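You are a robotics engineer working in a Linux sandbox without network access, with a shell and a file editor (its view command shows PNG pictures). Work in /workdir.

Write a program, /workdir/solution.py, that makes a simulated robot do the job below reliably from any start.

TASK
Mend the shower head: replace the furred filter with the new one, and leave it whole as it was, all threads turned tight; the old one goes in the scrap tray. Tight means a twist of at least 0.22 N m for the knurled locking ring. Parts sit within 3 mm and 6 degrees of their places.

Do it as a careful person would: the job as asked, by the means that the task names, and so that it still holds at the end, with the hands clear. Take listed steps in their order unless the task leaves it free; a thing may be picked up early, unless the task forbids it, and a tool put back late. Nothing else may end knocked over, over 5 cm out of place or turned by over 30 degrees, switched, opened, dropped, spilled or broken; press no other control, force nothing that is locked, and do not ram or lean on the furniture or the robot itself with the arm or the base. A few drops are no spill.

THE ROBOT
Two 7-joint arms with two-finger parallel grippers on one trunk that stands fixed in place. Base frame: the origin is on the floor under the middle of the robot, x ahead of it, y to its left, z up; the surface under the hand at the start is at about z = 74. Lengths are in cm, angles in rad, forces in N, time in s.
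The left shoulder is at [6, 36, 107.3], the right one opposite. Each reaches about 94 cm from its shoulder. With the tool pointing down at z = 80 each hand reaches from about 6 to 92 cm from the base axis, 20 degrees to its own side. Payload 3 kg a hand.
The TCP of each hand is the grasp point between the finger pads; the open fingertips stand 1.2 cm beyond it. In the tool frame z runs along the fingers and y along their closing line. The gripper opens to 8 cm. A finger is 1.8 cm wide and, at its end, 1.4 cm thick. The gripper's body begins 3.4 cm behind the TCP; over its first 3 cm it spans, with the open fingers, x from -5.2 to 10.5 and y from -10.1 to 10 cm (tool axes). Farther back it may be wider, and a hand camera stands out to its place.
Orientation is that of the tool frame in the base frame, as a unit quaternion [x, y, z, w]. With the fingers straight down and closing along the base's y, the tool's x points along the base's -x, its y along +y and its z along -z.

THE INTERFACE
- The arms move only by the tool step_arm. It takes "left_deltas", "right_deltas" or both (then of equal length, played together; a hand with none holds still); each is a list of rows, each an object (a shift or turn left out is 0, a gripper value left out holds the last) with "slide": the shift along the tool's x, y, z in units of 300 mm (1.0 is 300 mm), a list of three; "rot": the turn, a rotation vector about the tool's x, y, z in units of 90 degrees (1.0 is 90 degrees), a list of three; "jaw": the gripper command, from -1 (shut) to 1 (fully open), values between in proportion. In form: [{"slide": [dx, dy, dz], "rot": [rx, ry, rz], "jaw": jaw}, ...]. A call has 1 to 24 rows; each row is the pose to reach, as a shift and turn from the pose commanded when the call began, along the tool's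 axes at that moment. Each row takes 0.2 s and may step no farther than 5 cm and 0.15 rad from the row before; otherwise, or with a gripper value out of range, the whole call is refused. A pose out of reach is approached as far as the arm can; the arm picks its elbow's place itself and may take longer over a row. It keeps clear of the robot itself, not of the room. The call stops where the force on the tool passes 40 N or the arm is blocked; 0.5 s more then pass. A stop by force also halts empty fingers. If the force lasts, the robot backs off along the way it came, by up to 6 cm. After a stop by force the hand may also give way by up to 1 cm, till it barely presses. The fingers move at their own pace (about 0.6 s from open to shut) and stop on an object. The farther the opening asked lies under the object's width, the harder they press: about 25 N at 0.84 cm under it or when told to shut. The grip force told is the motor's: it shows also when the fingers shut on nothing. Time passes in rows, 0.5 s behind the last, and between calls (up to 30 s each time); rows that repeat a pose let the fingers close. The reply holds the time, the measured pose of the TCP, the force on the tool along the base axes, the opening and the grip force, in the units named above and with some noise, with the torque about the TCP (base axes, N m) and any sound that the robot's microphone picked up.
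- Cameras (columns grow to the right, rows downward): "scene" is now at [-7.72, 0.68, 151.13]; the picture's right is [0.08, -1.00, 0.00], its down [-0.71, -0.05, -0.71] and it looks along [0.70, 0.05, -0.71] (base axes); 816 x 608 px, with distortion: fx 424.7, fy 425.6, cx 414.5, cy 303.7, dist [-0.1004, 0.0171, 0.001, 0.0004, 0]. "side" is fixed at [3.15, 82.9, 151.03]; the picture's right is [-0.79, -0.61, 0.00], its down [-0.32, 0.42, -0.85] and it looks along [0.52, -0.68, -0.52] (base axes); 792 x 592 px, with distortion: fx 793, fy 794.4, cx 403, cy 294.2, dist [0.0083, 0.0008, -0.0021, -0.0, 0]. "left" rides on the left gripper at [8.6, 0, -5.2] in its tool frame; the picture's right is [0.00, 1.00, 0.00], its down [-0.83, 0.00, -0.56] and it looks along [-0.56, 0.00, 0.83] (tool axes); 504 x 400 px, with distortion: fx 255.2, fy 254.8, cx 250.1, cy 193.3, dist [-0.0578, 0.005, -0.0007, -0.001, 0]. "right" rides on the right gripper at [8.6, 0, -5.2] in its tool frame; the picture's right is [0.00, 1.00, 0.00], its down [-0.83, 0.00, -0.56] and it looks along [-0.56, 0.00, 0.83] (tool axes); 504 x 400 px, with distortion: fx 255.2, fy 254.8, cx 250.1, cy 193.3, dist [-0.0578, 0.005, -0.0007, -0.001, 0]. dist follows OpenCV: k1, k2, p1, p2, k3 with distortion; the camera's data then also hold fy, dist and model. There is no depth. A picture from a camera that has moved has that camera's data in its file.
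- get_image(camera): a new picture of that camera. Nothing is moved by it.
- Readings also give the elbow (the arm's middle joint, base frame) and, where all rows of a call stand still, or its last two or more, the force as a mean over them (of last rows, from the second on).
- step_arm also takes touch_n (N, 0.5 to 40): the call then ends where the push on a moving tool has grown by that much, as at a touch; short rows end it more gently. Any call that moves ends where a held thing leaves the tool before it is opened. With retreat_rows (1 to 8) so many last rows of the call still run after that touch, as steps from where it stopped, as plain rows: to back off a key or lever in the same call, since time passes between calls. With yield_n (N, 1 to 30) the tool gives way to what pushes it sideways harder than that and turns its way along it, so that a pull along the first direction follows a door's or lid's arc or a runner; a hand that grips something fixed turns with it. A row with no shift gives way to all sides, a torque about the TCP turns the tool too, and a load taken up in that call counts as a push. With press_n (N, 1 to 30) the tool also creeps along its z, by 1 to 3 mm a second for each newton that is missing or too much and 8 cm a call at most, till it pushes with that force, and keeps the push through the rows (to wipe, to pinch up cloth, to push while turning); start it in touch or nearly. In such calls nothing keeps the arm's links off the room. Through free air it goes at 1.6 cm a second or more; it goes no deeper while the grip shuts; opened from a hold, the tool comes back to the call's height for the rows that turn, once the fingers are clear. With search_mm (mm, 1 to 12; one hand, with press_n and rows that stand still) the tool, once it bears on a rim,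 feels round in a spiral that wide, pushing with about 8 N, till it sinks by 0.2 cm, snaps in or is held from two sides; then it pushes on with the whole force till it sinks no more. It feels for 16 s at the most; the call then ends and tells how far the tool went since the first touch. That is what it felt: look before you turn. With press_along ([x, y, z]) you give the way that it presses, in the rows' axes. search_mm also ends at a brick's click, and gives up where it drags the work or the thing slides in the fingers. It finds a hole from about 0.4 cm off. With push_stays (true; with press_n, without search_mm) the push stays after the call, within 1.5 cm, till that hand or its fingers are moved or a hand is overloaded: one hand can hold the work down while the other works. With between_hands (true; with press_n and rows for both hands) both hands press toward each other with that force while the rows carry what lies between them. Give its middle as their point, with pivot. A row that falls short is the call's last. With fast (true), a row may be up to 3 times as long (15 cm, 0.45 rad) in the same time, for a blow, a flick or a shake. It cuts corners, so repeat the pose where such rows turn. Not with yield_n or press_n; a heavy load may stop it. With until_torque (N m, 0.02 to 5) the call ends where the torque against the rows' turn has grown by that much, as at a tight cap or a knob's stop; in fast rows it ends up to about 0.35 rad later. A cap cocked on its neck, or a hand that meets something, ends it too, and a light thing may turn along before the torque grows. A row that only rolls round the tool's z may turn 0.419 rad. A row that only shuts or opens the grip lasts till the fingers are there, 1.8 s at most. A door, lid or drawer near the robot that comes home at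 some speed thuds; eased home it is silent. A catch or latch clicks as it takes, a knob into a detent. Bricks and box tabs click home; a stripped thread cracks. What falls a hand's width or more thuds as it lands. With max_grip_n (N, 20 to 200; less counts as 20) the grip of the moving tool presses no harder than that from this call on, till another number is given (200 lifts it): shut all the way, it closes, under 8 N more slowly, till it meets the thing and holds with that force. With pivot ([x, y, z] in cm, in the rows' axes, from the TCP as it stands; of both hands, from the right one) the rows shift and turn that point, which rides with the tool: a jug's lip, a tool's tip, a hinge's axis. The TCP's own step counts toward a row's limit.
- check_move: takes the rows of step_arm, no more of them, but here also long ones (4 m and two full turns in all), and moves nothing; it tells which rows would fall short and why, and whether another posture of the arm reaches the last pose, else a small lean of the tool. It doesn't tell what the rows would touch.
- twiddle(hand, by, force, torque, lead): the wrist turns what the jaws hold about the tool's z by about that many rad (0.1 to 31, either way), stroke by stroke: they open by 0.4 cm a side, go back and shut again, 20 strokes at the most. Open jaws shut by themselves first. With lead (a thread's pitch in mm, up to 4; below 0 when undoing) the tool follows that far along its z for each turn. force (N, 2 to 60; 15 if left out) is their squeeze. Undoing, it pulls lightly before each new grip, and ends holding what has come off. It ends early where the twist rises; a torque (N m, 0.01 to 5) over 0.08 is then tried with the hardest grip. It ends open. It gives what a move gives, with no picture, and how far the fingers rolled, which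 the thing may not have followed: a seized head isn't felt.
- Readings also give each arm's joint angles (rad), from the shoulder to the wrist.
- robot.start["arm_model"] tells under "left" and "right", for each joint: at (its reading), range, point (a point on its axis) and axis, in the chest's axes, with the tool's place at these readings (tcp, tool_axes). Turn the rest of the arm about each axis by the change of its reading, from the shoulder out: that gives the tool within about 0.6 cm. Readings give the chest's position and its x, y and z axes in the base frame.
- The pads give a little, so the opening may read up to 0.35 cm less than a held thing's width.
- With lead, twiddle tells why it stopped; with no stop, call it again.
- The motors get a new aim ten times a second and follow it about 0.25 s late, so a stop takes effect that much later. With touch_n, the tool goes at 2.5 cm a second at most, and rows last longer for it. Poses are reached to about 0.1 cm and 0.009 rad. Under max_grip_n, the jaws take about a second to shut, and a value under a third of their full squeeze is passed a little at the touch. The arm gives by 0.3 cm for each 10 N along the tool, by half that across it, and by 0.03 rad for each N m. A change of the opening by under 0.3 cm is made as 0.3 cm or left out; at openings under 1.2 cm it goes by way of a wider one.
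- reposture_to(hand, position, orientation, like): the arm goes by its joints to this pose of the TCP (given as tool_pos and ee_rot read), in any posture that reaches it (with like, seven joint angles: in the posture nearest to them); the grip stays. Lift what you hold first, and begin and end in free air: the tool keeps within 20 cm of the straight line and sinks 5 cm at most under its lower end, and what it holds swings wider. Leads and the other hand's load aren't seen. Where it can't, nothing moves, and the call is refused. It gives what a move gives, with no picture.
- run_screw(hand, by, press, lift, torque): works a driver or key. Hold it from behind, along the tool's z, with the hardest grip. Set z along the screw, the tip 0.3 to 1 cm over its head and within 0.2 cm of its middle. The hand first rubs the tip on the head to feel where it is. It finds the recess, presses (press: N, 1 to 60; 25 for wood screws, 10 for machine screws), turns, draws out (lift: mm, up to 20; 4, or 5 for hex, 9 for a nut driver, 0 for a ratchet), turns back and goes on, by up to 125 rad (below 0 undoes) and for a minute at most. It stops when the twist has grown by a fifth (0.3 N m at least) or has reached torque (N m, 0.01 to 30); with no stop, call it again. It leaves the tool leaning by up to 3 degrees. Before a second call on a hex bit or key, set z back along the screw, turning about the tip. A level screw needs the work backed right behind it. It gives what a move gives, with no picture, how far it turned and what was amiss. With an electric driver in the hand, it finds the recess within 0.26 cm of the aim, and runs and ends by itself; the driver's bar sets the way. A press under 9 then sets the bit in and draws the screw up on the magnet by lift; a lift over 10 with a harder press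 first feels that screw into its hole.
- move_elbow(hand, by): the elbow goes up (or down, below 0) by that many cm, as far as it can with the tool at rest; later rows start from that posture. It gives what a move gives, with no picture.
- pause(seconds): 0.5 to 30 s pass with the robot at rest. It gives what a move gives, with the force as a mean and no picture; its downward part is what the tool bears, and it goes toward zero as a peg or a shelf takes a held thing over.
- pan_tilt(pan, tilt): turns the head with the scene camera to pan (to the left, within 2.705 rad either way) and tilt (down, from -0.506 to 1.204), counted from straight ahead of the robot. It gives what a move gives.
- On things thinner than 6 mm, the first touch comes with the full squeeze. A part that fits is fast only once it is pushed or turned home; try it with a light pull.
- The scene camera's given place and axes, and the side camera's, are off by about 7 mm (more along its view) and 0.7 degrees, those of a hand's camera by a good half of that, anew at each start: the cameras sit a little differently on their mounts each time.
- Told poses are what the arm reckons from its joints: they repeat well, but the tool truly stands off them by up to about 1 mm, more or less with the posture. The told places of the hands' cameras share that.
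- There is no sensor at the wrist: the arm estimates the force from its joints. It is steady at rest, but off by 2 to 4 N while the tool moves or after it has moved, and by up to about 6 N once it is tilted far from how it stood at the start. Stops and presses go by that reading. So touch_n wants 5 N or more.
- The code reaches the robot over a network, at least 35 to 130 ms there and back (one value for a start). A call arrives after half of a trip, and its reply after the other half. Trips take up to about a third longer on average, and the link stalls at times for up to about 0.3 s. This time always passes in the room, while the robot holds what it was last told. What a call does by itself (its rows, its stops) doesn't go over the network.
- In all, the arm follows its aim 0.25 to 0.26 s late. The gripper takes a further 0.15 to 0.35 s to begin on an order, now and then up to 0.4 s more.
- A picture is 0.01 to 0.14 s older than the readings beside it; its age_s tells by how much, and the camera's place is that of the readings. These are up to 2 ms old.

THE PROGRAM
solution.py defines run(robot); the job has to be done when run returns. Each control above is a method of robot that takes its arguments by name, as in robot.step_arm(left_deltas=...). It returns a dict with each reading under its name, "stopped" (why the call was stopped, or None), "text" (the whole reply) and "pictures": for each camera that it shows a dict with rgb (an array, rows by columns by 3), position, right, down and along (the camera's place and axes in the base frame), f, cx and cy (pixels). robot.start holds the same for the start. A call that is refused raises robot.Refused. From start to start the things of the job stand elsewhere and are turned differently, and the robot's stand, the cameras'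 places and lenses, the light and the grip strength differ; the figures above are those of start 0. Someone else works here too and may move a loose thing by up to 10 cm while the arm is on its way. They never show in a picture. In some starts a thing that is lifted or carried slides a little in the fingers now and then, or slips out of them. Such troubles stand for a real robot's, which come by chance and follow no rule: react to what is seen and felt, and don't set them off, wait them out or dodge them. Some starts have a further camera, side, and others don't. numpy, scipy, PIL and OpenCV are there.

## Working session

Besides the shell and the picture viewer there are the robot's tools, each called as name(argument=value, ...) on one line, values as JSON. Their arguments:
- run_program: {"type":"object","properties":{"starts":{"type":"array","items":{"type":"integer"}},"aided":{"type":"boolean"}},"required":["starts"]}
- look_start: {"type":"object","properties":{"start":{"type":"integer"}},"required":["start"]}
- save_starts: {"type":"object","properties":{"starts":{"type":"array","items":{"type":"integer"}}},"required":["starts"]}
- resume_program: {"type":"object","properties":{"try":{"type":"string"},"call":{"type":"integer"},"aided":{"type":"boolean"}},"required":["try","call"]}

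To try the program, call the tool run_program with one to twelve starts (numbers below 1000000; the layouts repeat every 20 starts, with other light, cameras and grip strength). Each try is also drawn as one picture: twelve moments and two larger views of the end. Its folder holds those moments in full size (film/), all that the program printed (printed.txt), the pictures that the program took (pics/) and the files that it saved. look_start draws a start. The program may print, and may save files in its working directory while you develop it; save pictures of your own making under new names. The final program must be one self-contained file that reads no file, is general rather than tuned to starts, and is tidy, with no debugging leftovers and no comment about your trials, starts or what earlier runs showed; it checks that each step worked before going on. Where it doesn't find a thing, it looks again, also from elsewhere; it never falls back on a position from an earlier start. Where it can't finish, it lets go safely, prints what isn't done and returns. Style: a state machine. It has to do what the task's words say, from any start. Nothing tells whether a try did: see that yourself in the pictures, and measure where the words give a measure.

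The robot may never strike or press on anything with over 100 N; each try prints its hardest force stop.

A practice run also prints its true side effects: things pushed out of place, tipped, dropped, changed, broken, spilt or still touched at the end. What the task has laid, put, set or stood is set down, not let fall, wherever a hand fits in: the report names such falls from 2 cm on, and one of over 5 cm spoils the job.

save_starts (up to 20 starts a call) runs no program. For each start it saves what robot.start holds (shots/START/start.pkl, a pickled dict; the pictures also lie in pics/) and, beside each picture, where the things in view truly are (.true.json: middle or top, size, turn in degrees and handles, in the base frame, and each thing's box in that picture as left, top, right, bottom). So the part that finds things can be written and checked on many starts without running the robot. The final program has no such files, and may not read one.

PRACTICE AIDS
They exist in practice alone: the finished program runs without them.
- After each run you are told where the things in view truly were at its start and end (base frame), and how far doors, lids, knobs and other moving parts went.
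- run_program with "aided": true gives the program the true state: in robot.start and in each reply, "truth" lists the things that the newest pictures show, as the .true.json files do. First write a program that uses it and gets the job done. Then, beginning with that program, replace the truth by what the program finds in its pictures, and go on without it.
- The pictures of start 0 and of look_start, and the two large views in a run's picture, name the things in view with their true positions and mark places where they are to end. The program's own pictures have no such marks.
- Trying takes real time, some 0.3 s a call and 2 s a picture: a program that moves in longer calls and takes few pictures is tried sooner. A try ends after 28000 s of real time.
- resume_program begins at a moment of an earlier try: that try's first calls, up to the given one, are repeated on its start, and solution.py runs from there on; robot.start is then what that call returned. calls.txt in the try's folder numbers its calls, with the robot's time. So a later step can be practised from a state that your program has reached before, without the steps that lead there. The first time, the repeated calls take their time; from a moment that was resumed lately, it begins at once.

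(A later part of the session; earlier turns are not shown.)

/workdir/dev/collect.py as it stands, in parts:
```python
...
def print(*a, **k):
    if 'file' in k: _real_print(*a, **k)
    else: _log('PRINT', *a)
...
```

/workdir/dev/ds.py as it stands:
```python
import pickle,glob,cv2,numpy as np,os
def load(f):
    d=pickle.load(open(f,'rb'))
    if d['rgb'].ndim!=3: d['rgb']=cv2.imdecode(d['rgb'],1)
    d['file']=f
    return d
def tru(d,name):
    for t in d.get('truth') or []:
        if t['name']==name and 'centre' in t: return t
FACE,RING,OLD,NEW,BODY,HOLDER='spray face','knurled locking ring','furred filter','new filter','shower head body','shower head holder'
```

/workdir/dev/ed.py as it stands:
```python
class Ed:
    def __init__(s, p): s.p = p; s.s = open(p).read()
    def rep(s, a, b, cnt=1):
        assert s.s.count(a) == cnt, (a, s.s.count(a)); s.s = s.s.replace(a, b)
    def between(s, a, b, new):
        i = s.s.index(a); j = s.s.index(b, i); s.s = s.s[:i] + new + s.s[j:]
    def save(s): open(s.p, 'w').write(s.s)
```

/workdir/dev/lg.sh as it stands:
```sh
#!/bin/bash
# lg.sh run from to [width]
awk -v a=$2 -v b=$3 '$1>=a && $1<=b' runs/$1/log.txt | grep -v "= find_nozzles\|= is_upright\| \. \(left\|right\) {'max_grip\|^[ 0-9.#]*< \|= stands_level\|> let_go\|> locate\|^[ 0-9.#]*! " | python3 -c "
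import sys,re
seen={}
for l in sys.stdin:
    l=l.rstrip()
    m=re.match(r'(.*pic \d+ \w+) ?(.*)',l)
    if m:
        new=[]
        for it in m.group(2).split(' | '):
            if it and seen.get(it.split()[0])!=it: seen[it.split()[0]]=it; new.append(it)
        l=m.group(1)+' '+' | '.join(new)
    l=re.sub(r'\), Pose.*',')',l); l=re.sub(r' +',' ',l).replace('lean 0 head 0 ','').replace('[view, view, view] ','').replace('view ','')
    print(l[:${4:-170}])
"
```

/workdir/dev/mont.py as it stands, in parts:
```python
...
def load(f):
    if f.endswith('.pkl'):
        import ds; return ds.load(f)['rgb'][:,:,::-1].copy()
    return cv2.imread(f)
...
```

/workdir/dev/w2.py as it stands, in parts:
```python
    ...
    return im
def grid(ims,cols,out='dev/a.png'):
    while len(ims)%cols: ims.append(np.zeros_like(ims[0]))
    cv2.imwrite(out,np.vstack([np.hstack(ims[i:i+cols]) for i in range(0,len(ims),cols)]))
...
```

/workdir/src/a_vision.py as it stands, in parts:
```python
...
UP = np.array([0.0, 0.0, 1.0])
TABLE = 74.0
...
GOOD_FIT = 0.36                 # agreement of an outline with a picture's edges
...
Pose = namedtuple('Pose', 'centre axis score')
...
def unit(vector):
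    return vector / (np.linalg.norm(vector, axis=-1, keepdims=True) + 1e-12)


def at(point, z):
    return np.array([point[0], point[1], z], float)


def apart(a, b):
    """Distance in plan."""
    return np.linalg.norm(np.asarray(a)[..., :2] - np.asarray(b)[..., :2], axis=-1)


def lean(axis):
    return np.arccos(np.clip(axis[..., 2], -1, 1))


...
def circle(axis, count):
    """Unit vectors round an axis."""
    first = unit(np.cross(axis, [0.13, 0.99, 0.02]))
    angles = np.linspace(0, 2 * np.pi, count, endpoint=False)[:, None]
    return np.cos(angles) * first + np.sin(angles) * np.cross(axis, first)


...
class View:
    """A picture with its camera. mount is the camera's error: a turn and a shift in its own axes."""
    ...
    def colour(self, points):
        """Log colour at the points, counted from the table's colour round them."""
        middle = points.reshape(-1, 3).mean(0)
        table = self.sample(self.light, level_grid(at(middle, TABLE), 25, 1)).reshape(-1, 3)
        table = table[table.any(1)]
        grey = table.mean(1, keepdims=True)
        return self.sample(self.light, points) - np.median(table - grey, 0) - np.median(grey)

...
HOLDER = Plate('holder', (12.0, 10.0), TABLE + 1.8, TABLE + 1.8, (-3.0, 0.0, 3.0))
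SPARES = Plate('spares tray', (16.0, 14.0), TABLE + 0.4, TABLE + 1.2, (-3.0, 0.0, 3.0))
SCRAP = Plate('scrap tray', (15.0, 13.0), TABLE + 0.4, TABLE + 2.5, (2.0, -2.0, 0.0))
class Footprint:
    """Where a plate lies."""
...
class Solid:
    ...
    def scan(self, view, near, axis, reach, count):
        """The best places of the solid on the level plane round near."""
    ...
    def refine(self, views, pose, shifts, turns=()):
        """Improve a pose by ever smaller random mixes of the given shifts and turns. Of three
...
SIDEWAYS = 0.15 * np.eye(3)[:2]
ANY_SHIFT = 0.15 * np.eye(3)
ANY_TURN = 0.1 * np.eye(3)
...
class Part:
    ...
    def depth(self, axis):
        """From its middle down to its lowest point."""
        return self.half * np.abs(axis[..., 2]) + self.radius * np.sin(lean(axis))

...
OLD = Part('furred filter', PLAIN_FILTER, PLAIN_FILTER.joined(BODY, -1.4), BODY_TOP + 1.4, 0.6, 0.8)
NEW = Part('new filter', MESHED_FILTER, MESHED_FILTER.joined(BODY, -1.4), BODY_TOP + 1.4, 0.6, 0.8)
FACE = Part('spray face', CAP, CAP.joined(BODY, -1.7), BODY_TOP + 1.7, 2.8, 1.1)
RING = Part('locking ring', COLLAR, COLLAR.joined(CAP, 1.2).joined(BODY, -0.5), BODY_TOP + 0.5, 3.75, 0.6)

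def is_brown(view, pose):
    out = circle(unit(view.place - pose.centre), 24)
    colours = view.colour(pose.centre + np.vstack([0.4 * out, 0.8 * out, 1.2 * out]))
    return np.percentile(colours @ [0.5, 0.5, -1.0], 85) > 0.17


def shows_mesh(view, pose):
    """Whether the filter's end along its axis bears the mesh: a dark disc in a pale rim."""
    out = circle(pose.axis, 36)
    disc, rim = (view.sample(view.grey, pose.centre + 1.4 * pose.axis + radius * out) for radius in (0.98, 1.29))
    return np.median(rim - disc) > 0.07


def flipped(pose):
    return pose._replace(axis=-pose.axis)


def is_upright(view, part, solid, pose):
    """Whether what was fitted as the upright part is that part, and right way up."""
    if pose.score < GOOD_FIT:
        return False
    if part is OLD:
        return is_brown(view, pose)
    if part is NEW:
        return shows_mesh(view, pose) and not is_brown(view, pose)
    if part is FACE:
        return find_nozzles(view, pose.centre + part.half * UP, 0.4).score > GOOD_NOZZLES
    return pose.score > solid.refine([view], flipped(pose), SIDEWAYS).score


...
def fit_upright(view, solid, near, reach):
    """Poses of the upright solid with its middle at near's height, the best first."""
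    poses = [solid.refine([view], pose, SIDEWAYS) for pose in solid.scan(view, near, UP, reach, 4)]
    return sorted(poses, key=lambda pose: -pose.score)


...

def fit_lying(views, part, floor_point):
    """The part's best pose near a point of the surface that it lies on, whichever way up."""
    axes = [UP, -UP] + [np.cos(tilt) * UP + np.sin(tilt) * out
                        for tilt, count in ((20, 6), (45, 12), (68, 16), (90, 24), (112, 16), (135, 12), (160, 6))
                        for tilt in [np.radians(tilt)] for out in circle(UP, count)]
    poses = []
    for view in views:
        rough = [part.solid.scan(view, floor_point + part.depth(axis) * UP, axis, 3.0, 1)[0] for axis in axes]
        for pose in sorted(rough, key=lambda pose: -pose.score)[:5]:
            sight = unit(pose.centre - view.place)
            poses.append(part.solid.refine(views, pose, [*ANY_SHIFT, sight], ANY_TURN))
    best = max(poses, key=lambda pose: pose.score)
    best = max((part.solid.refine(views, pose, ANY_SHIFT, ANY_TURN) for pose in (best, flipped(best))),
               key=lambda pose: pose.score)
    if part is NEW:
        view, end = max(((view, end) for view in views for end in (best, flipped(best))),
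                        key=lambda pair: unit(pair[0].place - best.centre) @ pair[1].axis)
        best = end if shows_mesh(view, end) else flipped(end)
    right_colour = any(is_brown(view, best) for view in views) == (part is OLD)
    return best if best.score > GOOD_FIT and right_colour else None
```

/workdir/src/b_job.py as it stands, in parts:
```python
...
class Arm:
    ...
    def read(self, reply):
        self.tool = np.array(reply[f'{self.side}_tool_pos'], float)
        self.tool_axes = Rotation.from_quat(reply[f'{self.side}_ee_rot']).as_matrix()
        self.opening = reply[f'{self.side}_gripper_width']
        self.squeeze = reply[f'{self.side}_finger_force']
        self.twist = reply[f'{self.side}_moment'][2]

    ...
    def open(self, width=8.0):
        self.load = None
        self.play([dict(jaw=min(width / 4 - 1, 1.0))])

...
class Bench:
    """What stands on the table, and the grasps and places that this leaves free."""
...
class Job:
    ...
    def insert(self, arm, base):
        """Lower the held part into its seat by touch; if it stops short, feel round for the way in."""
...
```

run_program(starts=[0,6,33,38], aided=true)

```text
start 0: the program ran to its end; ended at 671 s after 556 calls; force stops 2, the hardest at 40 N; side effects: shower old was dropped, not set down; picture: runs/033_start0/film.png
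truly, at the start (base frame, cm): shower head holder middle [71.9, 5.7, 75.8], turned -125.0 degrees; shower head body middle [71.9, 5.7, 79.2], turned -125.0 degrees; new filter middle [71.1, 28.1, 75.8], turned -105.0 degrees; spray face middle [71.9, 5.7, 83.7], turned -125.0 degrees; knurled locking ring middle [71.9, 5.7, 81.9], turned -125.0 degrees; scrap tray top [80.6, -22.8, 74.4], turned -83.0 degrees; spares tray middle [71.1, 28.1, 74.6], turned -105.0 degrees
truly, at the end (base frame, cm): 
t 671.0 real 668

start 6: the program ran to its end; ended at 622 s after 371 calls; force stops 0; side effects: none; picture: runs/033_start6/film.png
truly, at the start (base frame, cm): shower head holder middle [57.4, -3.8, 75.8], turned -123.0 degrees; shower head body middle [57.4, -3.8, 79.2], turned -123.0 degrees; new filter middle [60.6, 24.4, 75.8], turned -67.0 degrees; spray face middle [57.4, -3.8, 83.7], turned -123.0 degrees; knurled locking ring middle [57.4, -3.8, 81.9], turned -123.0 degrees; scrap tray top [62.0, -24.6, 74.4], turned -78.0 degrees; spares tray middle [60.6, 24.4, 74.6], turned -67.0 degrees; scrap tray middle [62.0, -24.6, 75.2], turned -78.0 degrees
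truly, at the end (base frame, cm): shower head holder middle [57.4, -3.8, 75.8], turned -123.0 degrees; shower head body middle [57.4, -3.8, 79.2], turned -121.0 degrees; new filter middle [63.2, 22.8, 75.8], turned -63.0 degrees; spray face middle [41.9, 12.6, 75.7], turned -28.0 degrees; knurled locking ring middle [38.1, 1.0, 74.8], turned -96.0 degrees; furred filter middle [41.9, -12.3, 75.5], turned 165.0 degrees; scrap tray top [62.0, -24.6, 74.4], turned -78.0 degrees; scrap tray middle [62.0, -24.6, 75.2], turned -78.0 degrees; spares tray middle [60.6, 24.4, 74.6], turned -67.0 degrees; shower head leaflet middle [85.9, -6.7, 87.3], turned -101.0 degrees
t 622.3 real 591

start 33: the program ran to its end; ended at 586 s after 423 calls; force stops 0; side effects: none; picture: runs/033_start33/film.png
truly, at the start (base frame, cm): shower head holder middle [53.3, -6.9, 75.8], turned -115.0 degrees; shower head body middle [53.3, -6.9, 79.2], turned -115.0 degrees; new filter middle [60.6, 18.7, 75.8], turned -113.0 degrees; spray face middle [53.3, -6.9, 83.7], turned -115.0 degrees; knurled locking ring middle [53.3, -6.9, 81.9], turned -115.0 degrees; scrap tray top [69.0, -29.6, 74.4], turned -85.0 degrees; spares tray middle [60.6, 18.7, 74.6], turned -113.0 degrees; scrap tray middle [69.0, -29.6, 75.2], turned -85.0 degrees; shower head leaflet middle [85.5, 6.2, 87.3], turned -92.0 degrees; guest towel middle [64.4, -58.5, 76.4], its own corners [[52.7, -54.5, 74.7], [54.3, -64.9, 74.7], [75.0, -64.9, 76.5], [76.9, -52.6, 78.9]], 26% lying open; laundry tub middle [64.5, -58.7, 77.2], turned -90.0 degrees
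truly, at the end (base frame, cm): 
t 585.4 real 596

start 38: the program ran to its end; ended at 384 s after 237 calls; force stops 0; side effects: shower old was dropped, not set down; picture: runs/033_start38/film.png
truly, at the start (base frame, cm): shower head holder middle [77.8, 1.8, 75.8], turned -121.0 degrees; shower head body middle [77.8, 1.8, 79.2], turned -121.0 degrees; new filter middle [69.5, 24.4, 75.8], turned -106.0 degrees; spray face middle [77.8, 1.8, 83.7], turned -121.0 degrees; knurled locking ring middle [77.8, 1.8, 81.9], turned -121.0 degrees; scrap tray top [68.2, -17.1, 74.4], turned -88.0 degrees; spares tray middle [69.5, 24.4, 74.6], turned -106.0 degrees; scrap tray middle [68.2, -17.1, 75.2], turned -88.0 degrees
truly, at the end (base frame, cm): shower head holder middle [77.8, 1.8, 75.8], turned -121.0 degrees; shower head body middle [77.9, 1.8, 79.2], turned -121.0 degrees; new filter middle [64.4, 12.2, 75.4], turned -167.0 degrees; spray face middle [71.4, -20.8, 76.1], turned -31.0 degrees; knurled locking ring middle [67.3, -16.1, 75.2], turned -77.0 degrees; furred filter middle [66.4, 14.9, 75.5], turned -158.0 degrees; scrap tray top [68.2, -17.1, 74.4], turned -88.0 degrees; scrap tray middle [68.2, -17.1, 75.2], turned -88.0 degrees; shower head leaflet middle [97.7, -8.7, 87.3], turned -86.0 degrees; guest towel middle [74.4, -53.5, 76.4], its own corners [[62.7, -49.5, 74.7], [64.3, -59.9, 74.7], [85.1, -59.9, 76.5], [86.9, -47.5, 78.9]], 26% lying open; laundry tub middle [74.5, -53.7, 77.2], turned -90.0 degrees; spares tray middle [69.5, 24.4, 74.6], turned -106.0 degrees
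t 384.3 real 406
```

```bash
cd /workdir; for r in runs/033_*; do echo $r; grep "COLLECT\|PRINT While" $r/log.txt | sed 's/  */ /g; s/COLLECT//; s/#[0-9]*//' | cut -c1-130; done
```

```text
runs/033_start0
 205.7   furred filter [80.9 2.1 75.4] t 0 Pose([80.91 1.96 75.31] lean 2 head 21 s 0.52)
 205.7   trouble neither hand can get at the furred filter
 223.4   step [80.9, 2.1, 75.4] 0 Pose([80.91 1.96 75.4 ] lean 0 head 0 s 0.52)
 242.7   trouble the right arm was stopped: stopped in row 5 (right hand): the force on the tool passed its limit at 40 N (the rea
 255.6   step [80.9, 2.1, 75.4] 0 Pose([80.85 1.99 75.4 ] lean 0 head 0 s 0.50)
 255.6   trouble neither hand can get at the furred filter
 274.3   step [80.9, 2.1, 75.4] 0 Pose([80.73 1.97 75.36] lean 170 head -168 s 0.48)
 298.7   trouble the right arm was stopped: stopped in row 4 (right hand): the force on the tool passed its limit at 40 N (the rea
 321.6   step [80.9, 2.1, 75.4] 0 Pose([80.92 1.98 75.32] lean 2 head -60 s 0.50)
 321.6   trouble neither hand can get at the furred filter
 347.9   step [80.9, 2.1, 75.4] 0 Pose([80.9 2.02 75.41] lean 178 head -3 s 0.54)
 392.1   new filter [66.7 22.9 75.9] t 90 Pose([66.69 22.88 76.04] lean 90 head 170 s 0.56)
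 425.6   step [57.8, -7.1, 75.4] 0 Pose([57.82 -7.15 75.4 ] lean 0 head 0 s 0.69)
 475.0   spray face [59. 16.9 75.7] t 0 Pose([59.11 16.86 75.7 ] lean 0 head 138 s 0.43)
 529.8   locking ring [ 76.6 -12.7 76.9] t 90 None
 529.8   no grasp
 594.0   new filter [69.9 30.2 75.8] t 0 Pose([69.86 30.16 75.92] lean 2 head -137 s 0.63)
 633.8   lost None
 671.0   lost None
runs/033_start33
 182.8   furred filter [ 46.3 -18.1 75.4] t 0 Pose([ 46.32 -18.07 75.45] lean 179 head -76 s 0.67)
 211.3   step [42.2, -16.9, 75.4] 0 Pose([ 42.2 -16.82 75.4 ] lean 0 head 0 s 0.57)
 261.6   new filter [59. 12.7 75.9] t 90 Pose([59.13 12.75 75.88] lean 98 head -13 s 0.53)
 278.2   trouble the new filter left the fingers
 302.7   step [62.7, 11.5, 75.9] 90 Pose([62.68 11.53 76. ] lean 92 head 32 s 0.57)
 342.4   step [42.1, 28.1, 75.5] 90 Pose([42.18 28.2 75.43] lean 90 head 74 s 0.57)
 378.1   step [42.4, 28.2, 75.4] 0 Pose([42.45 28.18 75.4 ] lean 0 head 0 s 0.71)
 428.1   spray face [ 66.8 -12.8 75.7] t 0 Pose([ 66.89 -12.83 75.7 ] lean 0 head -59 s 0.44)
 477.9   locking ring [61.6 20.6 75.2] t 0 Pose([61.68 20.66 75.24] lean 1 head 133 s 0.54)
 510.7   gave up furred filter the furred filter left the fingers
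 547.0   lost None
 547.0   no grasp
 585.4   lost None
runs/033_start38
 204.8   furred filter [65.1 14.1 75.5] t 90 Pose([65.11 14.34 75.52] lean 98 head 109 s 0.53)
 204.8   trouble neither hand can get at the furred filter
 224.5   step [65.1, 14.1, 75.5] 90 Pose([65.08 14.37 75.56] lean 96 head 109 s 0.54)
 284.5   new filter [64.4 12.2 75.4] t 0 Pose([64.46 12.3 75.39] lean 1 head -144 s 0.62)
 326.1   lost None
 384.3   locking ring [ 67.3 -16.1 75.2] t 0 None
 384.3   no grasp
 384.3   no grasp
runs/033_start6
 199.8   furred filter [ 53.5 -14.6 75.4] t 180 Pose([ 53.53 -14.62 75.38] lean 179 head -15 s 0.68)
 231.8   step None None Pose([ 41.86 -12.36 75.4 ] lean 0 head 0 s 0.66)
 244.8   gave up new filter the new filter is no longer where it was seen
 295.7   spray face [49.2 33.3 75.7] t 180 Pose([49.18 33.19 75.73] lean 179 head 52 s 0.60)
 349.9   step None None Pose([41.64 12.68 76.39] lean 94 head -105 s 0.49)
 394.2   step None None Pose([41.28 13.46 75.7 ] lean 0 head 0 s 0.43)
 428.2   lost None
 466.7   furred filter [ 62.4 -20.9 75.8] t 180 Pose([ 62.44 -20.91 75.79] lean 179 head -37 s 0.71)
 500.9   step [41.9, -12.4, 75.4] 180 Pose([ 41.93 -12.44 75.4 ] lean 0 head 0 s 0.63)
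 521.8   gave up spray face the left arm falls short by 9 cm
 576.8   furred filter [ 58.3 -24.5 75.9] t 90 Pose([ 58.13 -24.43 76.09] lean 93 head 37 s 0.44)
 611.5   step [41.9, -12.3, 75.5] 90 Pose([ 41.87 -12.17 75.4 ] lean 0 head 0 s 0.42)
 618.5   gave up furred filter the furred filter is no longer where it was seen
```

```bash
cd /workdir && dev/lg.sh 033_start0 223 245 200 | grep -v "check " | cut -c1-210 | tail -8; python3 - <<'EOF'
import pickle,glob
for r in sorted(glob.glob('runs/033_*')):
    S=pickle.load(open(r+'/samples.pkl','rb'))
    print(r,[(s['part'][:5],s['wide'],s['close'][0]) for s in S])
EOF
for r in 0 33 38 6; do grep -B6 "COLLECT lost" runs/033_start$r/log.txt | grep "pic" | awk '{print $4,$5}' | tr '\n' ' '; echo; done; cat dev/pv.py
```

```text
 223.4 #178 = fit_upright [80.91 1.96 75.4 ] 2 -> [Pose([80.91 1.96 75.4 ] s 0.52)
 223.4 #178 COLLECT step [80.9, 2.1, 75.4] 0 Pose([80.91 1.96 75.4 ] s 0.52)
 223.4 #178 > take left furred filter Pose([80.91 1.96 75.4 ] s 0.52)
 223.4 #198 = choose -> None
 223.4 #198 > take right furred filter Pose([80.91 1.96 75.4 ] s 0.52)
 223.4 #217 = choose -> Grasp([80.87 1.73 76.39] z [ 0.14 0.77 -0.62] y [ 0.98 -0.18 0. ])
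 242.7 #222 . right {} [80.4, -1.47, 83.66] F [-1.6, -2.1, 0.3] M [0.27, 0.02, -0.06] w 5.21 0.0 stopped in row 5 (right hand): the force on the tool passed its limit at 40 N (the readings are from af
 242.7 #222 COLLECT trouble the right arm was stopped: stopped in row 5 (right hand): the force on the tool passed its limit at 40 N (the readings are from after the stop); the commanded pose is now t
runs/033_start0 [('furre', [21, 22], 23), ('new f', [45, 46, 47], 48), ('spray', [55, 56, 57], 58), ('locki', [63, 64], 65), ('new f', [69, 70, 71], 72)]
runs/033_start33 [('furre', [21, 22], 23), ('new f', [30, 31, 32], 33), ('spray', [53, 54, 55], 56), ('locki', [61, 62, 63], 64)]
runs/033_start38 [('furre', [21, 22, 23], 24), ('new f', [33, 34, 35], 36), ('locki', [46, 47, 48], 49)]
runs/033_start6 [('furre', [21, 22, 23], 24), ('spray', [33, 34, 35], 36), ('furre', [52, 53, 54], 55), ('furre', [62, 63, 64], 65)]
76 left 77 right 78 right 80 left 81 right 82 right 
69 right 70 right 71 right 73 left 74 right 75 right 
41 right 42 right 43 right 
48 left 49 right 50 right 
import sys; sys.path.insert(0,'dev'); sys.path.insert(0,'src')
import glob,cv2,numpy as np
from ds import load,tru
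def pics(run,ns): return [f"{glob.glob('runs/'+run+'*')[0]}/{int(n):03d}.pkl" for n in ns]
if __name__=='__main__':
    from zoom import sheet
    sheet(pics(sys.argv[1],sys.argv[4:]),None,float(sys.argv[2]),int(sys.argv[3]))
```

```bash
cd /workdir && cat > dev/m.py <<'EOF'
# m.py cols run:pic ...   -> dev/a.png
import sys; sys.path.insert(0,'dev')
import cv2,numpy as np
from ds import load
def sheet(items,cols,draw=None,scale=1.0):
    ims=[]
    for it in items:
        r,n=it.split(':'); d=load(f'runs/{r}/{int(n):03d}.pkl'); im=np.ascontiguousarray(d['rgb'][...,::-1])
        im=cv2.resize(im,(int(504*scale),int(400*scale)),interpolation=cv2.INTER_AREA)
        cv2.putText(im,it,(4,14),0,0.45,(0,255,255),1); ims.append(im)
    while len(ims)%cols: ims.append(ims[0]*0)
    cv2.imwrite('dev/a.png',np.vstack([np.hstack(ims[i:i+cols]) for i in range(0,len(ims),cols)]))
if __name__=='__main__': sheet(sys.argv[3:],int(sys.argv[1]),scale=float(sys.argv[2]))
EOF
python3 dev/m.py 3 0.9 033_start0:23 033_start0:65 033_start0:66 033_start0:76 033_start38:49 033_start38:41 033_start38:24 033_start6:48 033_start33:69
```

```text
(no output)
```

View /workdir/dev/a.png

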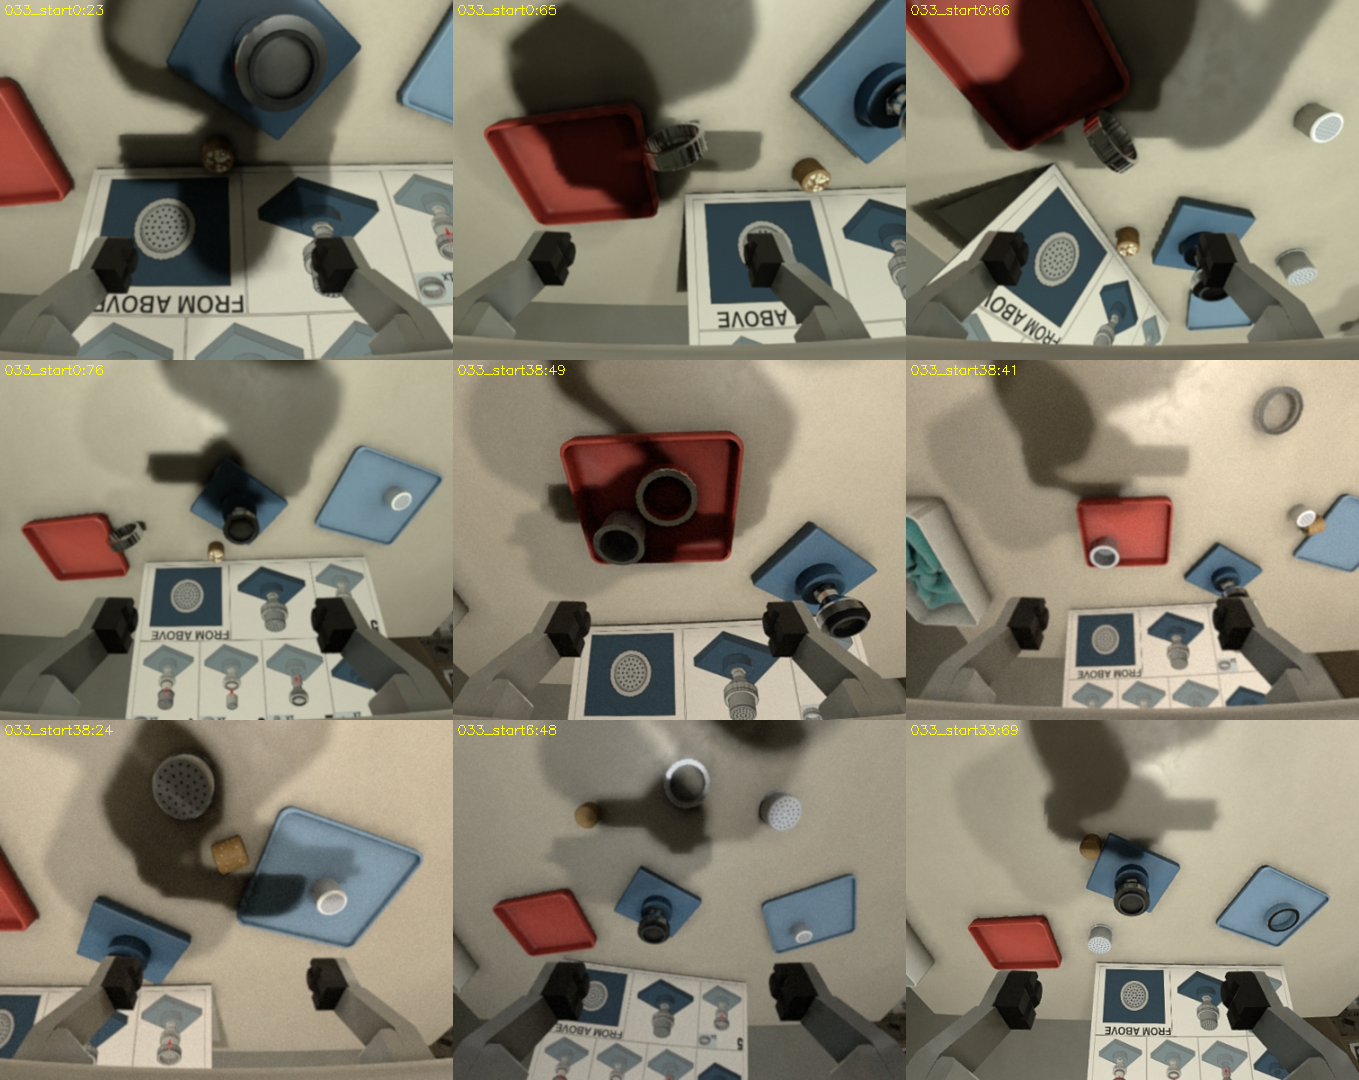

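```bash
cd /workdir && cat > dev/s1.py <<'EOF'
import sys; sys.path.insert(0,'dev')
import pickle,glob,time,numpy as np
from ds import load,tru
exec(open('src/a_vision.py').read()); exec(open('src/b_job.py').read())
np.set_printoptions(precision=2,suppress=True,linewidth=200)
PARTS={p.name:p for p in (OLD,NEW,FACE,RING)}
def V(r,n):
    d=load(f'{r}/{n:03d}.pkl'); return View(d,d['mount'])
def samples(pat='runs/03[3-9]_*'):
    for r in sorted(glob.glob(pat)):
        try: S=pickle.load(open(r+'/samples.pkl','rb'))
        except FileNotFoundError: continue
        for s in S:
            s['run']=r; b=s['bench']=Bench(); b.head=s['head']
            b.plates={p:Footprint(p,*s['plates'][p.name]) for p in (HOLDER,SPARES,SCRAP)}
            b.places={PARTS[k]:v for k,v in s['places'].items()}
            yield s
if __name__=='__main__':
  for s in samples():
    part=PARTS[s['part']]; c=np.array(s['truth']['centre']); t=np.radians(s['truth']['tilt'])
    views=[V(s['run'],n) for n in s['close']]
    best=max((part.solid.refine(views,Pose(c,np.cos(t)*UP+np.sin(t)*o,0),ANY_SHIFT/2,ANY_TURN) for o in circle(UP,16 if .2<t<3 else 1)),key=lambda p:p.score)
    per=[part.solid.refine([v],best,ANY_SHIFT/100).score for v in views]
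    wide=[part.solid.refine([V(s['run'],n)],best,ANY_SHIFT).score for n in s['wide']]
    out=circle(unit(views[0].place-c),24); col=views[0].colour(c+np.vstack([.4*out,.8*out,1.2*out]))
    print(s['run'][9:],part.name[:6],s['truth']['tilt'],round(best.score,2),np.array(per),'wide',np.array(wide),'err',best.centre-c,'G-B',np.percentile(col@[0,1,-1],[50,85]),'R-G',np.percentile(col@[1,-1,0],[50]))
EOF
python3 dev/s1.py
```

```text
start0 furred 0 0.51 [0.5  0.35 0.54] wide [0.51 0.51] err [-0.03 -0.13 -0.01] G-B [0.21 0.3 ] R-G [0.12]
start0 new fi 90 0.56 [0.56 0.57 0.4 ] wide [0.49 0.38 0.45] err [-0.   -0.02  0.13] G-B [-0.07 -0.05] R-G [-0.03]
start0 spray  0 0.43 [0.44 0.36 0.41] wide [0.47 0.52 0.49] err [ 0.11 -0.04  0.  ] G-B [-0.04 -0.02] R-G [-0.05]
start0 lockin 90 0.37 [0.17 0.31 0.43] wide [0.38 0.4 ] err [ 0.02 -0.15  0.06] G-B [0.05 0.09] R-G [-0.01]
start0 new fi 0 0.62 [0.6  0.57 0.65] wide [0.58 0.56 0.57] err [ 0.02 -0.03 -0.03] G-B [-0.05 -0.02] R-G [-0.04]
start33 furred 0 0.64 [0.61 0.67 0.49] wide [0.55 0.67] err [ 0.05  0.08 -0.  ] G-B [0.14 0.33] R-G [0.09]
start33 new fi 90 0.54 [0.51 0.56 0.29] wide [0.38 0.4  0.52] err [ 0.12  0.04 -0.01] G-B [-0.    0.01] R-G [-0.02]
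start33 spray  0 0.44 [0.38 0.48 0.4 ] wide [0.48 0.5  0.43] err [ 0.09 -0.03  0.  ] G-B [-0.04 -0.02] R-G [-0.05]
start33 lockin 0 0.54 [0.56 0.49 0.51] wide [0.61 0.6  0.53] err [0.08 0.05 0.03] G-B [-0.16 -0.11] R-G [-0.16]
start38 furred 90 0.53 [0.5  0.34 0.57] wide [0.47 0.39 0.41] err [0.   0.23 0.04] G-B [0.3  0.39] R-G [0.16]
start38 new fi 0 0.62 [0.63 0.63 0.59] wide [0.62 0.5  0.5 ] err [ 0.06  0.1  -0.02] G-B [-0.01  0.04] R-G [-0.01]
start38 lockin 0 0.65 [0.65 0.65 0.61] wide [0.65 0.53 0.62] err [0.01 0.09 0.05] G-B [-0.07 -0.01] R-G [0.51]
start6 furred 180 0.68 [0.69 0.55 0.67] wide [0.57 0.69 0.75] err [ 0.02 -0.02  0.  ] G-B [0.31 0.33] R-G [0.17]
start6 spray  180 0.6 [0.62 0.6  0.51] wide [0.65 0.53 0.  ] err [-0.01 -0.11  0.03] G-B [-0.1  -0.04] R-G [-0.05]
start6 furred 180 0.71 [0.7  0.4  0.72] wide [0.62 0.62 0.57] err [ 0.03 -0.01 -0.  ] G-B [0.32 0.34] R-G [0.18]
start6 furred 90 0.43 [0.4  0.17 0.48] wide [0.38 0.41 0.33] err [-0.13  0.08  0.14] G-B [0.29 0.39] R-G [0.17]
```

```bash
cd /workdir && python3 - <<'EOF'
import sys; sys.path.insert(0,'dev')
from ed import Ed
e=Ed('src/a_vision.py')
e.between("def is_brown(view, pose):","def shows_mesh",'''def has_colour(view, part, pose):
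    """Whether the colour there fits the part: the furred filter is brown, the new one and the face
    are grey, and the ring mirrors anything."""
    out = circle(unit(view.place - pose.centre), 24)
    red, green, blue = view.colour(pose.centre + np.vstack([0.4 * out, 0.8 * out, 1.2 * out])).T
    brown = np.percentile(green - blue, 85) > 0.14
    return part is RING or (brown if part is OLD else not brown and abs(np.median(red - blue)) < 0.22)


''')
e.rep('''    if pose.score < GOOD_FIT:
        return False
    if part is OLD:
        return is_brown(view, pose)
    if part is NEW:
        return shows_mesh(view, pose) and not is_brown(view, pose)
''','''    if pose.score < GOOD_FIT:
        return False
    if part in (OLD, NEW):
        return has_colour(view, part, pose) and (part is OLD or shows_mesh(view, pose))
''')
e.s=e.s[:e.s.index("def fit_lying(")]+'''def best_first(poses):
    return sorted(poses, key=lambda pose: -pose.score)


def glimpse(view, part, near, reach):
    """Poses, the likeliest first, in which a picture from high up may show the part on the table."""
    rough = [pose for axis in [UP, -UP, *circle(UP, 12)]
             for pose in part.solid.scan(view, at(near, TABLE + 0.4 + part.depth(axis)), axis, reach, 12)
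             if has_colour(view, part, pose)]
    return best_first(part.solid.refine([view], pose, SIDEWAYS, [0.1 * UP]) for pose in best_first(rough)[:40])


def fit_lying(views, part, floor_point):
    """The part's best pose near a point of the surface that it lies on, whichever way up."""
    axes = [UP, -UP] + [np.cos(tilt) * UP + np.sin(tilt) * out
                        for tilt, count in ((20, 6), (45, 12), (68, 16), (90, 24), (112, 16), (135, 12), (160, 6))
                        for tilt in [np.radians(tilt)] for out in circle(UP, count)]
    poses = []
    for view in views:
        rough = [part.solid.scan(view, floor_point + part.depth(axis) * UP, axis, 3.0, 1)[0] for axis in axes]
        poses += [part.solid.refine(views, pose, [*ANY_SHIFT, unit(pose.centre - view.place)], ANY_TURN)
                  for pose in best_first(rough)[:5]]
    poses = [pose for pose in poses if pose.centre[2] - part.depth(pose.axis) > TABLE - 0.6
             and sum(has_colour(view, part, pose) for view in views) >= 2]
    if not poses:
        return None
    best = best_first(poses)[0]
    best = best_first(part.solid.refine(views, pose, ANY_SHIFT, ANY_TURN) for pose in (best, flipped(best)))[0]
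    if part is NEW:
        view, end = max(((view, end) for view in views for end in (best, flipped(best))),
                        key=lambda pair: unit(pair[0].place - best.centre) @ pair[1].axis)
        best = end if shows_mesh(view, end) else flipped(end)
    return best
'''
e.rep('''    poses = [solid.refine([view], pose, SIDEWAYS) for pose in solid.scan(view, near, UP, reach, 4)]
    return sorted(poses, key=lambda pose: -pose.score)
''','''    return best_first(solid.refine([view], pose, SIDEWAYS) for pose in solid.scan(view, near, UP, reach, 4))
''')
e.save()
EOF
cat > dev/s2.py <<'EOF'
exec(open('dev/s1.py').read().split("if __name__")[0])
from multiprocessing import Pool
cv2.setNumThreads(1)
def job(a):
    s,n=a; v=V(s['run'],n); d=load(f"{s['run']}/{n:03d}.pkl")
    part=PARTS[s['part']]; c=np.array(s['truth']['centre']); t0=time.time()
    near=v.place+[19,0,0]
    P=glimpse(v,part,near,25); out=[]
    for p in P:
        if p.centre[0]<86 and all(apart(p.centre,q.centre)>3 for q in out): out.append(p)
    def tag(p):
        if apart(p.centre,c)<2.5: return '*'
        for k,q in s['bench'].places.items():
            if k is not part and apart(p.centre,q)<3: return k.name[0]
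        return ''
    return f"{s['run'][9:]} {n} {part.name[:6]} t{s['truth']['tilt']} off {np.round(c-near)[:2]} "+' '.join(f'{p.score:.2f}{tag(p)}' for p in out[:6])+f'  {time.time()-t0:.0f}s'
S=list(samples())
def j2(i): s=S[i[0]]; return job((s,i[1]))
with Pool(2) as p:
    for l in p.imap(j2,[(i,n) for i,s in enumerate(S) for n in s['wide']]): print(l)
EOF
OMP_NUM_THREADS=1 python3 dev/s2.py
```

```text
start0 21 furred t0 off [ 8. -4.] 0.52*  4s
start0 22 furred t0 off [8. 1.] 0.52*  5s
start0 45 new fi t90 off [-5. -6.] 0.53 0.51* 0.38 0.38 0.36 0.33  6s
start0 46 new fi t90 off [ 14. -12.] 0.52 0.42* 0.39 0.39 0.37 0.36  6s
start0 47 new fi t90 off [ -6. -12.] 0.46* 0.43 0.41 0.40 0.39 0.38  7s
start0 55 spray  t0 off [-13.   9.] 0.47* 0.41 0.41 0.40 0.38 0.37  19s
start0 56 spray  t0 off [ 6. 16.] 0.51* 0.50l 0.45 0.34 0.31 0.30  20s
start0 57 spray  t0 off [-14.  16.] 0.49n 0.48* 0.46 0.41 0.35 0.34  17s
start0 63 lockin t90 off [  4. -17.] 0.48 0.46 0.43 0.41 0.39 0.38  24s
start0 64 lockin t90 off [  4. -13.] 0.49 0.47 0.46 0.45 0.39* 0.39  22s
start0 69 new fi t0 off [-2.  0.] 0.68* 0.43 0.38 0.36 0.35 0.32  7s
start0 70 new fi t0 off [17. -5.] 0.60* 0.55 0.41 0.41 0.39 0.39  8s
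start0 71 new fi t0 off [-3. -5.] 0.66* 0.42 0.39 0.38 0.38 0.36  7s
start33 21 furred t0 off [ -8. -10.] 0.52*  5s
start33 22 furred t0 off [-6. 17.] 0.68* 0.36 0.31 0.29 0.26 0.22  7s
start33 30 new fi t90 off [-1. -9.] 0.43* 0.39l 0.39 0.34 0.33 0.33  8s
start33 31 new fi t90 off [ 7. 13.] 0.41* 0.39 0.34l 0.33 0.33 0.31  7s
start33 32 new fi t90 off [-13.  13.] 0.57* 0.41 0.38 0.37 0.37 0.37  8s
start33 53 spray  t0 off [10. -5.] 0.47* 0.46 0.44 0.37l 0.33 0.33  20s
start33 54 spray  t0 off [ 15. -13.] 0.48* 0.46 0.38 0.36 0.35 0.32  22s
start33 55 spray  t0 off [ -5. -13.] 0.46 0.42 0.41* 0.36 0.34 0.32  23s
start33 61 lockin t0 off [ 0. -0.] 0.62* 0.52 0.50 0.44 0.40 0.35  26s
start33 62 lockin t0 off [  9. -15.] 0.60* 0.43 0.39 0.37 0.31 0.30  25s
start33 63 lockin t0 off [-11. -14.] 0.54* 0.42 0.41 0.40 0.37 0.31  24s
start38 21 furred t90 off [-12.  13.] 0.58* 0.37 0.29  6s
start38 22 furred t90 off [13. 14.] 0.48* 0.22s  5s
start38 23 furred t90 off [-7. 14.] 0.48* 0.27  5s
start38 33 new fi t0 off [-13.   8.] 0.68* 0.44 0.40 0.33s 0.33 0.29  6s
start38 34 new fi t0 off [12. 12.] 0.61* 0.42 0.40 0.39 0.36 0.35  8s
start38 35 new fi t0 off [-8. 12.] 0.62* 0.48 0.34 0.34 0.34 0.33s  7s
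start38 46 lockin t0 off [1. 0.] 0.64* 0.43 0.40 0.40 0.36 0.36  24s
start38 47 lockin t0 off [ 15. -16.] 0.56 0.53* 0.52 0.43 0.37 0.36  28s
start38 48 lockin t0 off [ -5. -16.] 0.61* 0.45 0.41 0.36 0.36 0.35  22s
start6 21 furred t180 off [-4. -9.] 0.56*  6s
start6 22 furred t180 off [  1. -15.] 0.66*  5s
start6 23 furred t180 off [-19. -15.] 0.72*  4s
start6 33 spray  t180 off [-11.   5.] 0.65* 0.37 0.37 0.36 0.35 0.34  18s
start6 34 spray  t180 off [-3. 33.] 0.41 0.40l 0.37 0.31 0.30 0.29  17s
start6 35 spray  t180 off [-23.  33.] 0.41 0.40 0.39 0.37 0.35 0.30  17s
start6 52 furred t180 off [-0.  0.] 0.61* 0.21  5s
start6 53 furred t180 off [10. 14.] 0.61* 0.29 0.26 0.22  5s
start6 54 furred t180 off [-10.  14.] 0.57* 0.19  5s
start6 62 furred t90 off [-3.  2.] 0.39* 0.23 0.21  5s
start6 63 furred t90 off [ 6. 11.] 0.42* 0.32 0.29 0.25 0.23  5s
start6 64 furred t90 off [-14.  11.] 0.38* 0.29 0.26 0.22  5s
```

```bash
cd /workdir && cat > dev/s3.py <<'EOF'
exec(open('dev/s1.py').read().split("if __name__")[0])
import re
from multiprocessing import Pool
cv2.setNumThreads(1)
KEY={OLD:'fur',NEW:'new',FACE:'face',RING:'ring'}
def calls(pat):
    for r in sorted(glob.glob(pat)):
        pics=[]; T={}; seen=[]
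        for l in open(r+'/log.txt'):
            m=re.search(r' pic (\d+) \w+ (.*)',l)
            if m:
                pics.append(int(m.group(1)))
                for k,v,t in re.findall(r'(\w+) \[([^\]]*)\] t(\d+)',m.group(2)): T[k]=(np.array(eval(v)),int(t))
            m=re.search(r'= fit_lying \[view, view, view\] ([a-z ]+) \[([^\]]*)\]',l)
            if m:
                pt=np.array(m.group(2).split(),float); part=PARTS[m.group(1)]
                if any(p is part and apart(pt,q)<1 for p,q in seen): continue
                seen.append((part,pt))
                yield r,pics[-3:],part.name,pt,dict(T)
def job(a):
    r,pics,name,pt,T=a; views=[V(r,n) for n in pics]; out=f'{r[5:]} {pics[0]} asked {name[:5]}:'
    for part in PARTS.values():
        t=T.get(KEY[part]); here=t is not None and apart(t[0],pt)<4.5
        if not here and part.name!=name and (len(sys.argv)>2 or any(apart(v[0],pt)<6 for k,v in T.items() if k!='body')): continue
        p=fit_lying(views,part,pt)
        if p is None: out+=f' {KEY[part]}{"*" if here else ""} -'; continue
        out+=f' {KEY[part]} {p.score:.2f}'+(f'* e{np.linalg.norm(p.centre-t[0]):.2f} t{t[1]}/{np.degrees(lean(p.axis)):.0f}' if here else f' (h{p.centre[2]-part.depth(p.axis)-TABLE:.1f} l{np.degrees(lean(p.axis)):.0f})')
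    return out
with Pool(2) as p:
    for l in p.imap(job,list(calls(sys.argv[1]))): print(l,flush=True)
EOF
OMP_NUM_THREADS=1 timeout 560 python3 dev/s3.py 'runs/03[23]_*'
```

```text
032_start35 26 asked furre: fur - new - face - ring 0.38 (h0.0 l62)
032_start35 29 asked furre: fur - new 0.23 (h-0.1 l116) face 0.19 (h1.2 l65) ring 0.41 (h0.2 l109)
032_start35 35 asked new f: fur - new 0.26 (h0.8 l101) face 0.30 (h0.3 l57) ring 0.35 (h0.8 l112)
032_start35 39 asked new f: fur - new 0.29 (h0.2 l93) face 0.27 (h0.0 l118) ring 0.32 (h2.3 l116)
032_start35 43 asked new f: fur - new 0.25 (h0.1 l102) face - ring 0.39 (h-0.6 l108)
032_start35 54 asked new f: fur - new 0.30 (h-0.1 l118) face 0.38 (h3.3 l153) ring 0.28 (h0.2 l73)
032_start35 57 asked new f: fur - new 0.30 (h0.5 l104) face 0.30 (h-0.0 l92) ring 0.34 (h0.0 l89)
032_start35 68 asked new f: fur 0.26 (h0.1 l78) new 0.31 (h2.4 l90) face 0.29 (h0.2 l111) ring 0.45 (h2.4 l92)
032_start35 76 asked new f: fur - new - face 0.33 (h1.3 l77) ring 0.30 (h-0.2 l106)
032_start35 80 asked new f: fur - new - face 0.25 (h1.6 l45) ring 0.30 (h1.1 l106)
032_start35 95 asked new f: fur - new 0.32 (h2.7 l107) face 0.34 (h-0.3 l87) ring 0.38 (h0.3 l93)
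032_start36 26 asked furre: fur 0.34* e2.69 t90/152
032_start36 30 asked furre: fur 0.45* e0.18 t90/96
032_start37 22 asked furre: fur 0.56* e0.08 t0/179
032_start37 27 asked furre: fur 0.27 (h2.0 l83) new 0.26 (h2.6 l144) face 0.23 (h-0.3 l115) ring 0.28 (h0.4 l90)
032_start37 31 asked furre: fur* -
032_start37 34 asked furre: fur 0.63 (h-0.0 l1) new 0.20 (h-0.2 l110) face 0.17 (h-0.5 l104) ring 0.28 (h0.7 l110)
032_start38 35 asked furre: fur 0.22 (h-0.2 l69) new 0.26 (h0.4 l104) face 0.30 (h-0.1 l113) ring 0.33 (h-0.1 l85)
032_start38 39 asked furre: fur - new 0.44 (h5.4 l144) face 0.36 (h4.0 l160) ring 0.28 (h0.2 l54)
032_start38 42 asked furre: fur - new 0.32 (h0.5 l83) face 0.18 (h-0.1 l107) ring 0.27 (h-0.4 l79)
032_start38 45 asked furre: fur 0.57* e0.24 t0/179
033_start0 23 asked furre: fur 0.51* e0.22 t0/177
033_start0 30 asked furre: fur 0.48* e0.20 t0/170
033_start0 48 asked new f: new 0.56* e0.14 t90/90
033_start0 58 asked spray: face 0.43* e0.11 t0/0
033_start0 65 asked locki: ring 0.25* e4.27 t90/86
033_start0 72 asked new f: new 0.63* e0.13 t0/2
033_start33 23 asked furre: fur 0.67* e0.05 t0/179
033_start33 33 asked new f: new 0.53* e0.14 t90/98
033_start33 38 asked new f: new 0.36* e0.63 t90/110
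033_start33 41 asked new f: new 0.57* e0.11 t90/92
033_start33 46 asked new f: new 0.57* e0.15 t90/90
033_start33 56 asked spray: face 0.44* e0.09 t0/0
033_start33 64 asked locki: ring 0.54* e0.11 t0/1
033_start38 24 asked furre: fur 0.53* e0.17 t90/82
033_start38 36 asked new f: fur* - new 0.62* e0.12 t0/1
033_start38 49 asked locki: ring 0.65* e0.11 t0/0
033_start6 24 asked furre: fur 0.68* e0.04 t180/179
033_start6 36 asked spray: face 0.60* e0.12 t180/179
033_start6 41 asked spray: face 0.49* e0.17 t95/94
033_start6 55 asked furre: fur 0.71* e0.04 t180/179
033_start6 65 asked furre: fur 0.44* e0.26 t90/93
```

```bash
cd /workdir && dev/lg.sh 033_start6 505 523 330 | tail -12; dev/lg.sh 033_start6 232 246 200| tail -7; grep -h "out of reach" runs/03[23]*/log.txt | sed 's/F \[.*hand out of reach, approached as far as the arm can//' | cut -c1-200 | head; python3 - <<'EOF'
import pickle
d=pickle.load(open('shots/0/start.pkl','rb')); print([k for k in d])
for i in range(0,20,3):
    d=pickle.load(open(f'shots/{i}/start.pkl','rb')); print(d['left_joint angles'] if 'left_joint angles' in d else [ (k,d[k]) for k in d if 'joint' in k])
EOF
```

```text
 512.6 #303 pic 60 left body [57.4, -3.8, 79.2] t0 | new [63.2, 22.8, 75.8] t0 | face [41.3, 13.5, 75.7] t0 | ring [38.1, 1.0, 74.8] t0 | fur [41.9, -12.4, 75.4] t180
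 515.1 #304 . left {'touch_n': 10} [41.25, 13.51, 76.8] F [0.4, 1.5, -0.3] M [-0.45, -0.07, 0.04] w 6.69 0.0
 521.8 #307 . left {} [58.68, -10.89, 89.98] F [0.3, 0.4, 0.4] M [-0.18, -0.1, 0.05] w 4.38 30.7 left hand out of reach, approached as far as the arm can: row 8 (row 8: the arm is stretched; short by 1.4 cm and 0.035 rad)
 521.8 #307 COLLECT gave up spray face the left arm falls short by 9 cm
 521.8 #307 > put_down left
 521.8 #308 = choose -> Grasp([41.82 12.59 76.8 ] z [ 0. 0. -1.] y [0. 1. 0.])
 238.4 #149 pic 29 left 
 238.4 #149 = fit_upright [60.57 24.34 75.8 ] 2 -> [Pose([60.59 24.27 75.8 ] s 0.58)
 238.4 #149 > take left new filter Pose([60.59 24.27 75.8 ] s 0.58)
 238.4 #150 = choose -> Grasp([60.59 24.27 76.6 ] z [ 0. 0. -1.] y [0. 1. 0.])
 244.8 #154 pic 30 left 
 244.8 #154 COLLECT gave up new filter the new filter is no longer where it was seen
 315.4 #202        . left {} [43.14, -27.06, 89.98] : row 8 (row 8: the arm would meet the other arm; short by 3.1 cm and 0.087 rad)
 385.7 #235        . left {} [30.2, 44.18, 90.09] : row 4 (row 4: joint 2, 4 at its end (1 is at the shoulder); short by 0.9 cm and 0.052 rad)
 444.2 #262        . left {} [21.2, 15.47, 89.98] : row 4 (row 4: joint 2, 4 at its end (1 is at the shoulder); short by 1.4 cm and 0.087 rad)
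 581.1 #333        . left {} [22.04, 16.07, 90.03] : row 2 (row 2: joint 2, 4 at its end (1 is at the shoulder); short by 0.6 cm and 0.035 rad)
 173.8 #111  . right {} [71.57, 6.0, 91.87] : row 4 (row 4: the arm is stretched; short by 0.2 cm and 0.105 rad)
 617.2 #525  . left {} [72.86, 4.01, 91.92] : row 5 (row 5: the arm is stretched; short by 0.8 cm and 0.017 rad)
 175.1 #124  . right {} [77.06, 1.33, 92.02] : row 4 (row 4: the arm is stretched; short by 0.2 cm and 0.122 rad)
 356.0 #223  . left {} [65.85, -16.05, 89.75] : row 3 (row 3: the arm is stretched; short by 1.7 cm and 0.0 rad)
 521.8 #307  . left {} [58.68, -10.89, 89.98] : row 8 (row 8: the arm is stretched; short by 1.4 cm and 0.035 rad)
['stopped', 'text', 't', 'left_tool_pos', 'left_ee_rot', 'left_ft_force', 'left_moment', 'left_gripper_width', 'left_finger_force', 'left_joint angles', 'left_elbow', 'right_tool_pos', 'right_ee_rot', 'right_ft_force', 'right_moment', 'right_gripper_width', 'right_finger_force', 'right_joint angles', 'right_elbow', 'chest position', 'chest axes', 'head pan, tilt', 'pictures', 'arm_model']
[0.035, -0.136, -0.028, 2.227, -0.005, 1.052, 0.009]
[0.264, 0.136, 0.077, 1.857, -0.012, 1.147, 0.346]
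[0.096, 0.07, 0.073, 2.135, -0.007, 0.937, 0.173]
[0.194, -0.056, 0.077, 2.288, 0.005, 0.911, 0.269]
[0.086, -0.014, 0.038, 2.269, 0.0, 0.885, 0.124]
[0.262, -0.047, 0.084, 2.059, 0.005, 1.129, 0.344]
[0.059, 0.021, -0.005, 2.227, 0.0, 0.892, 0.052]
```

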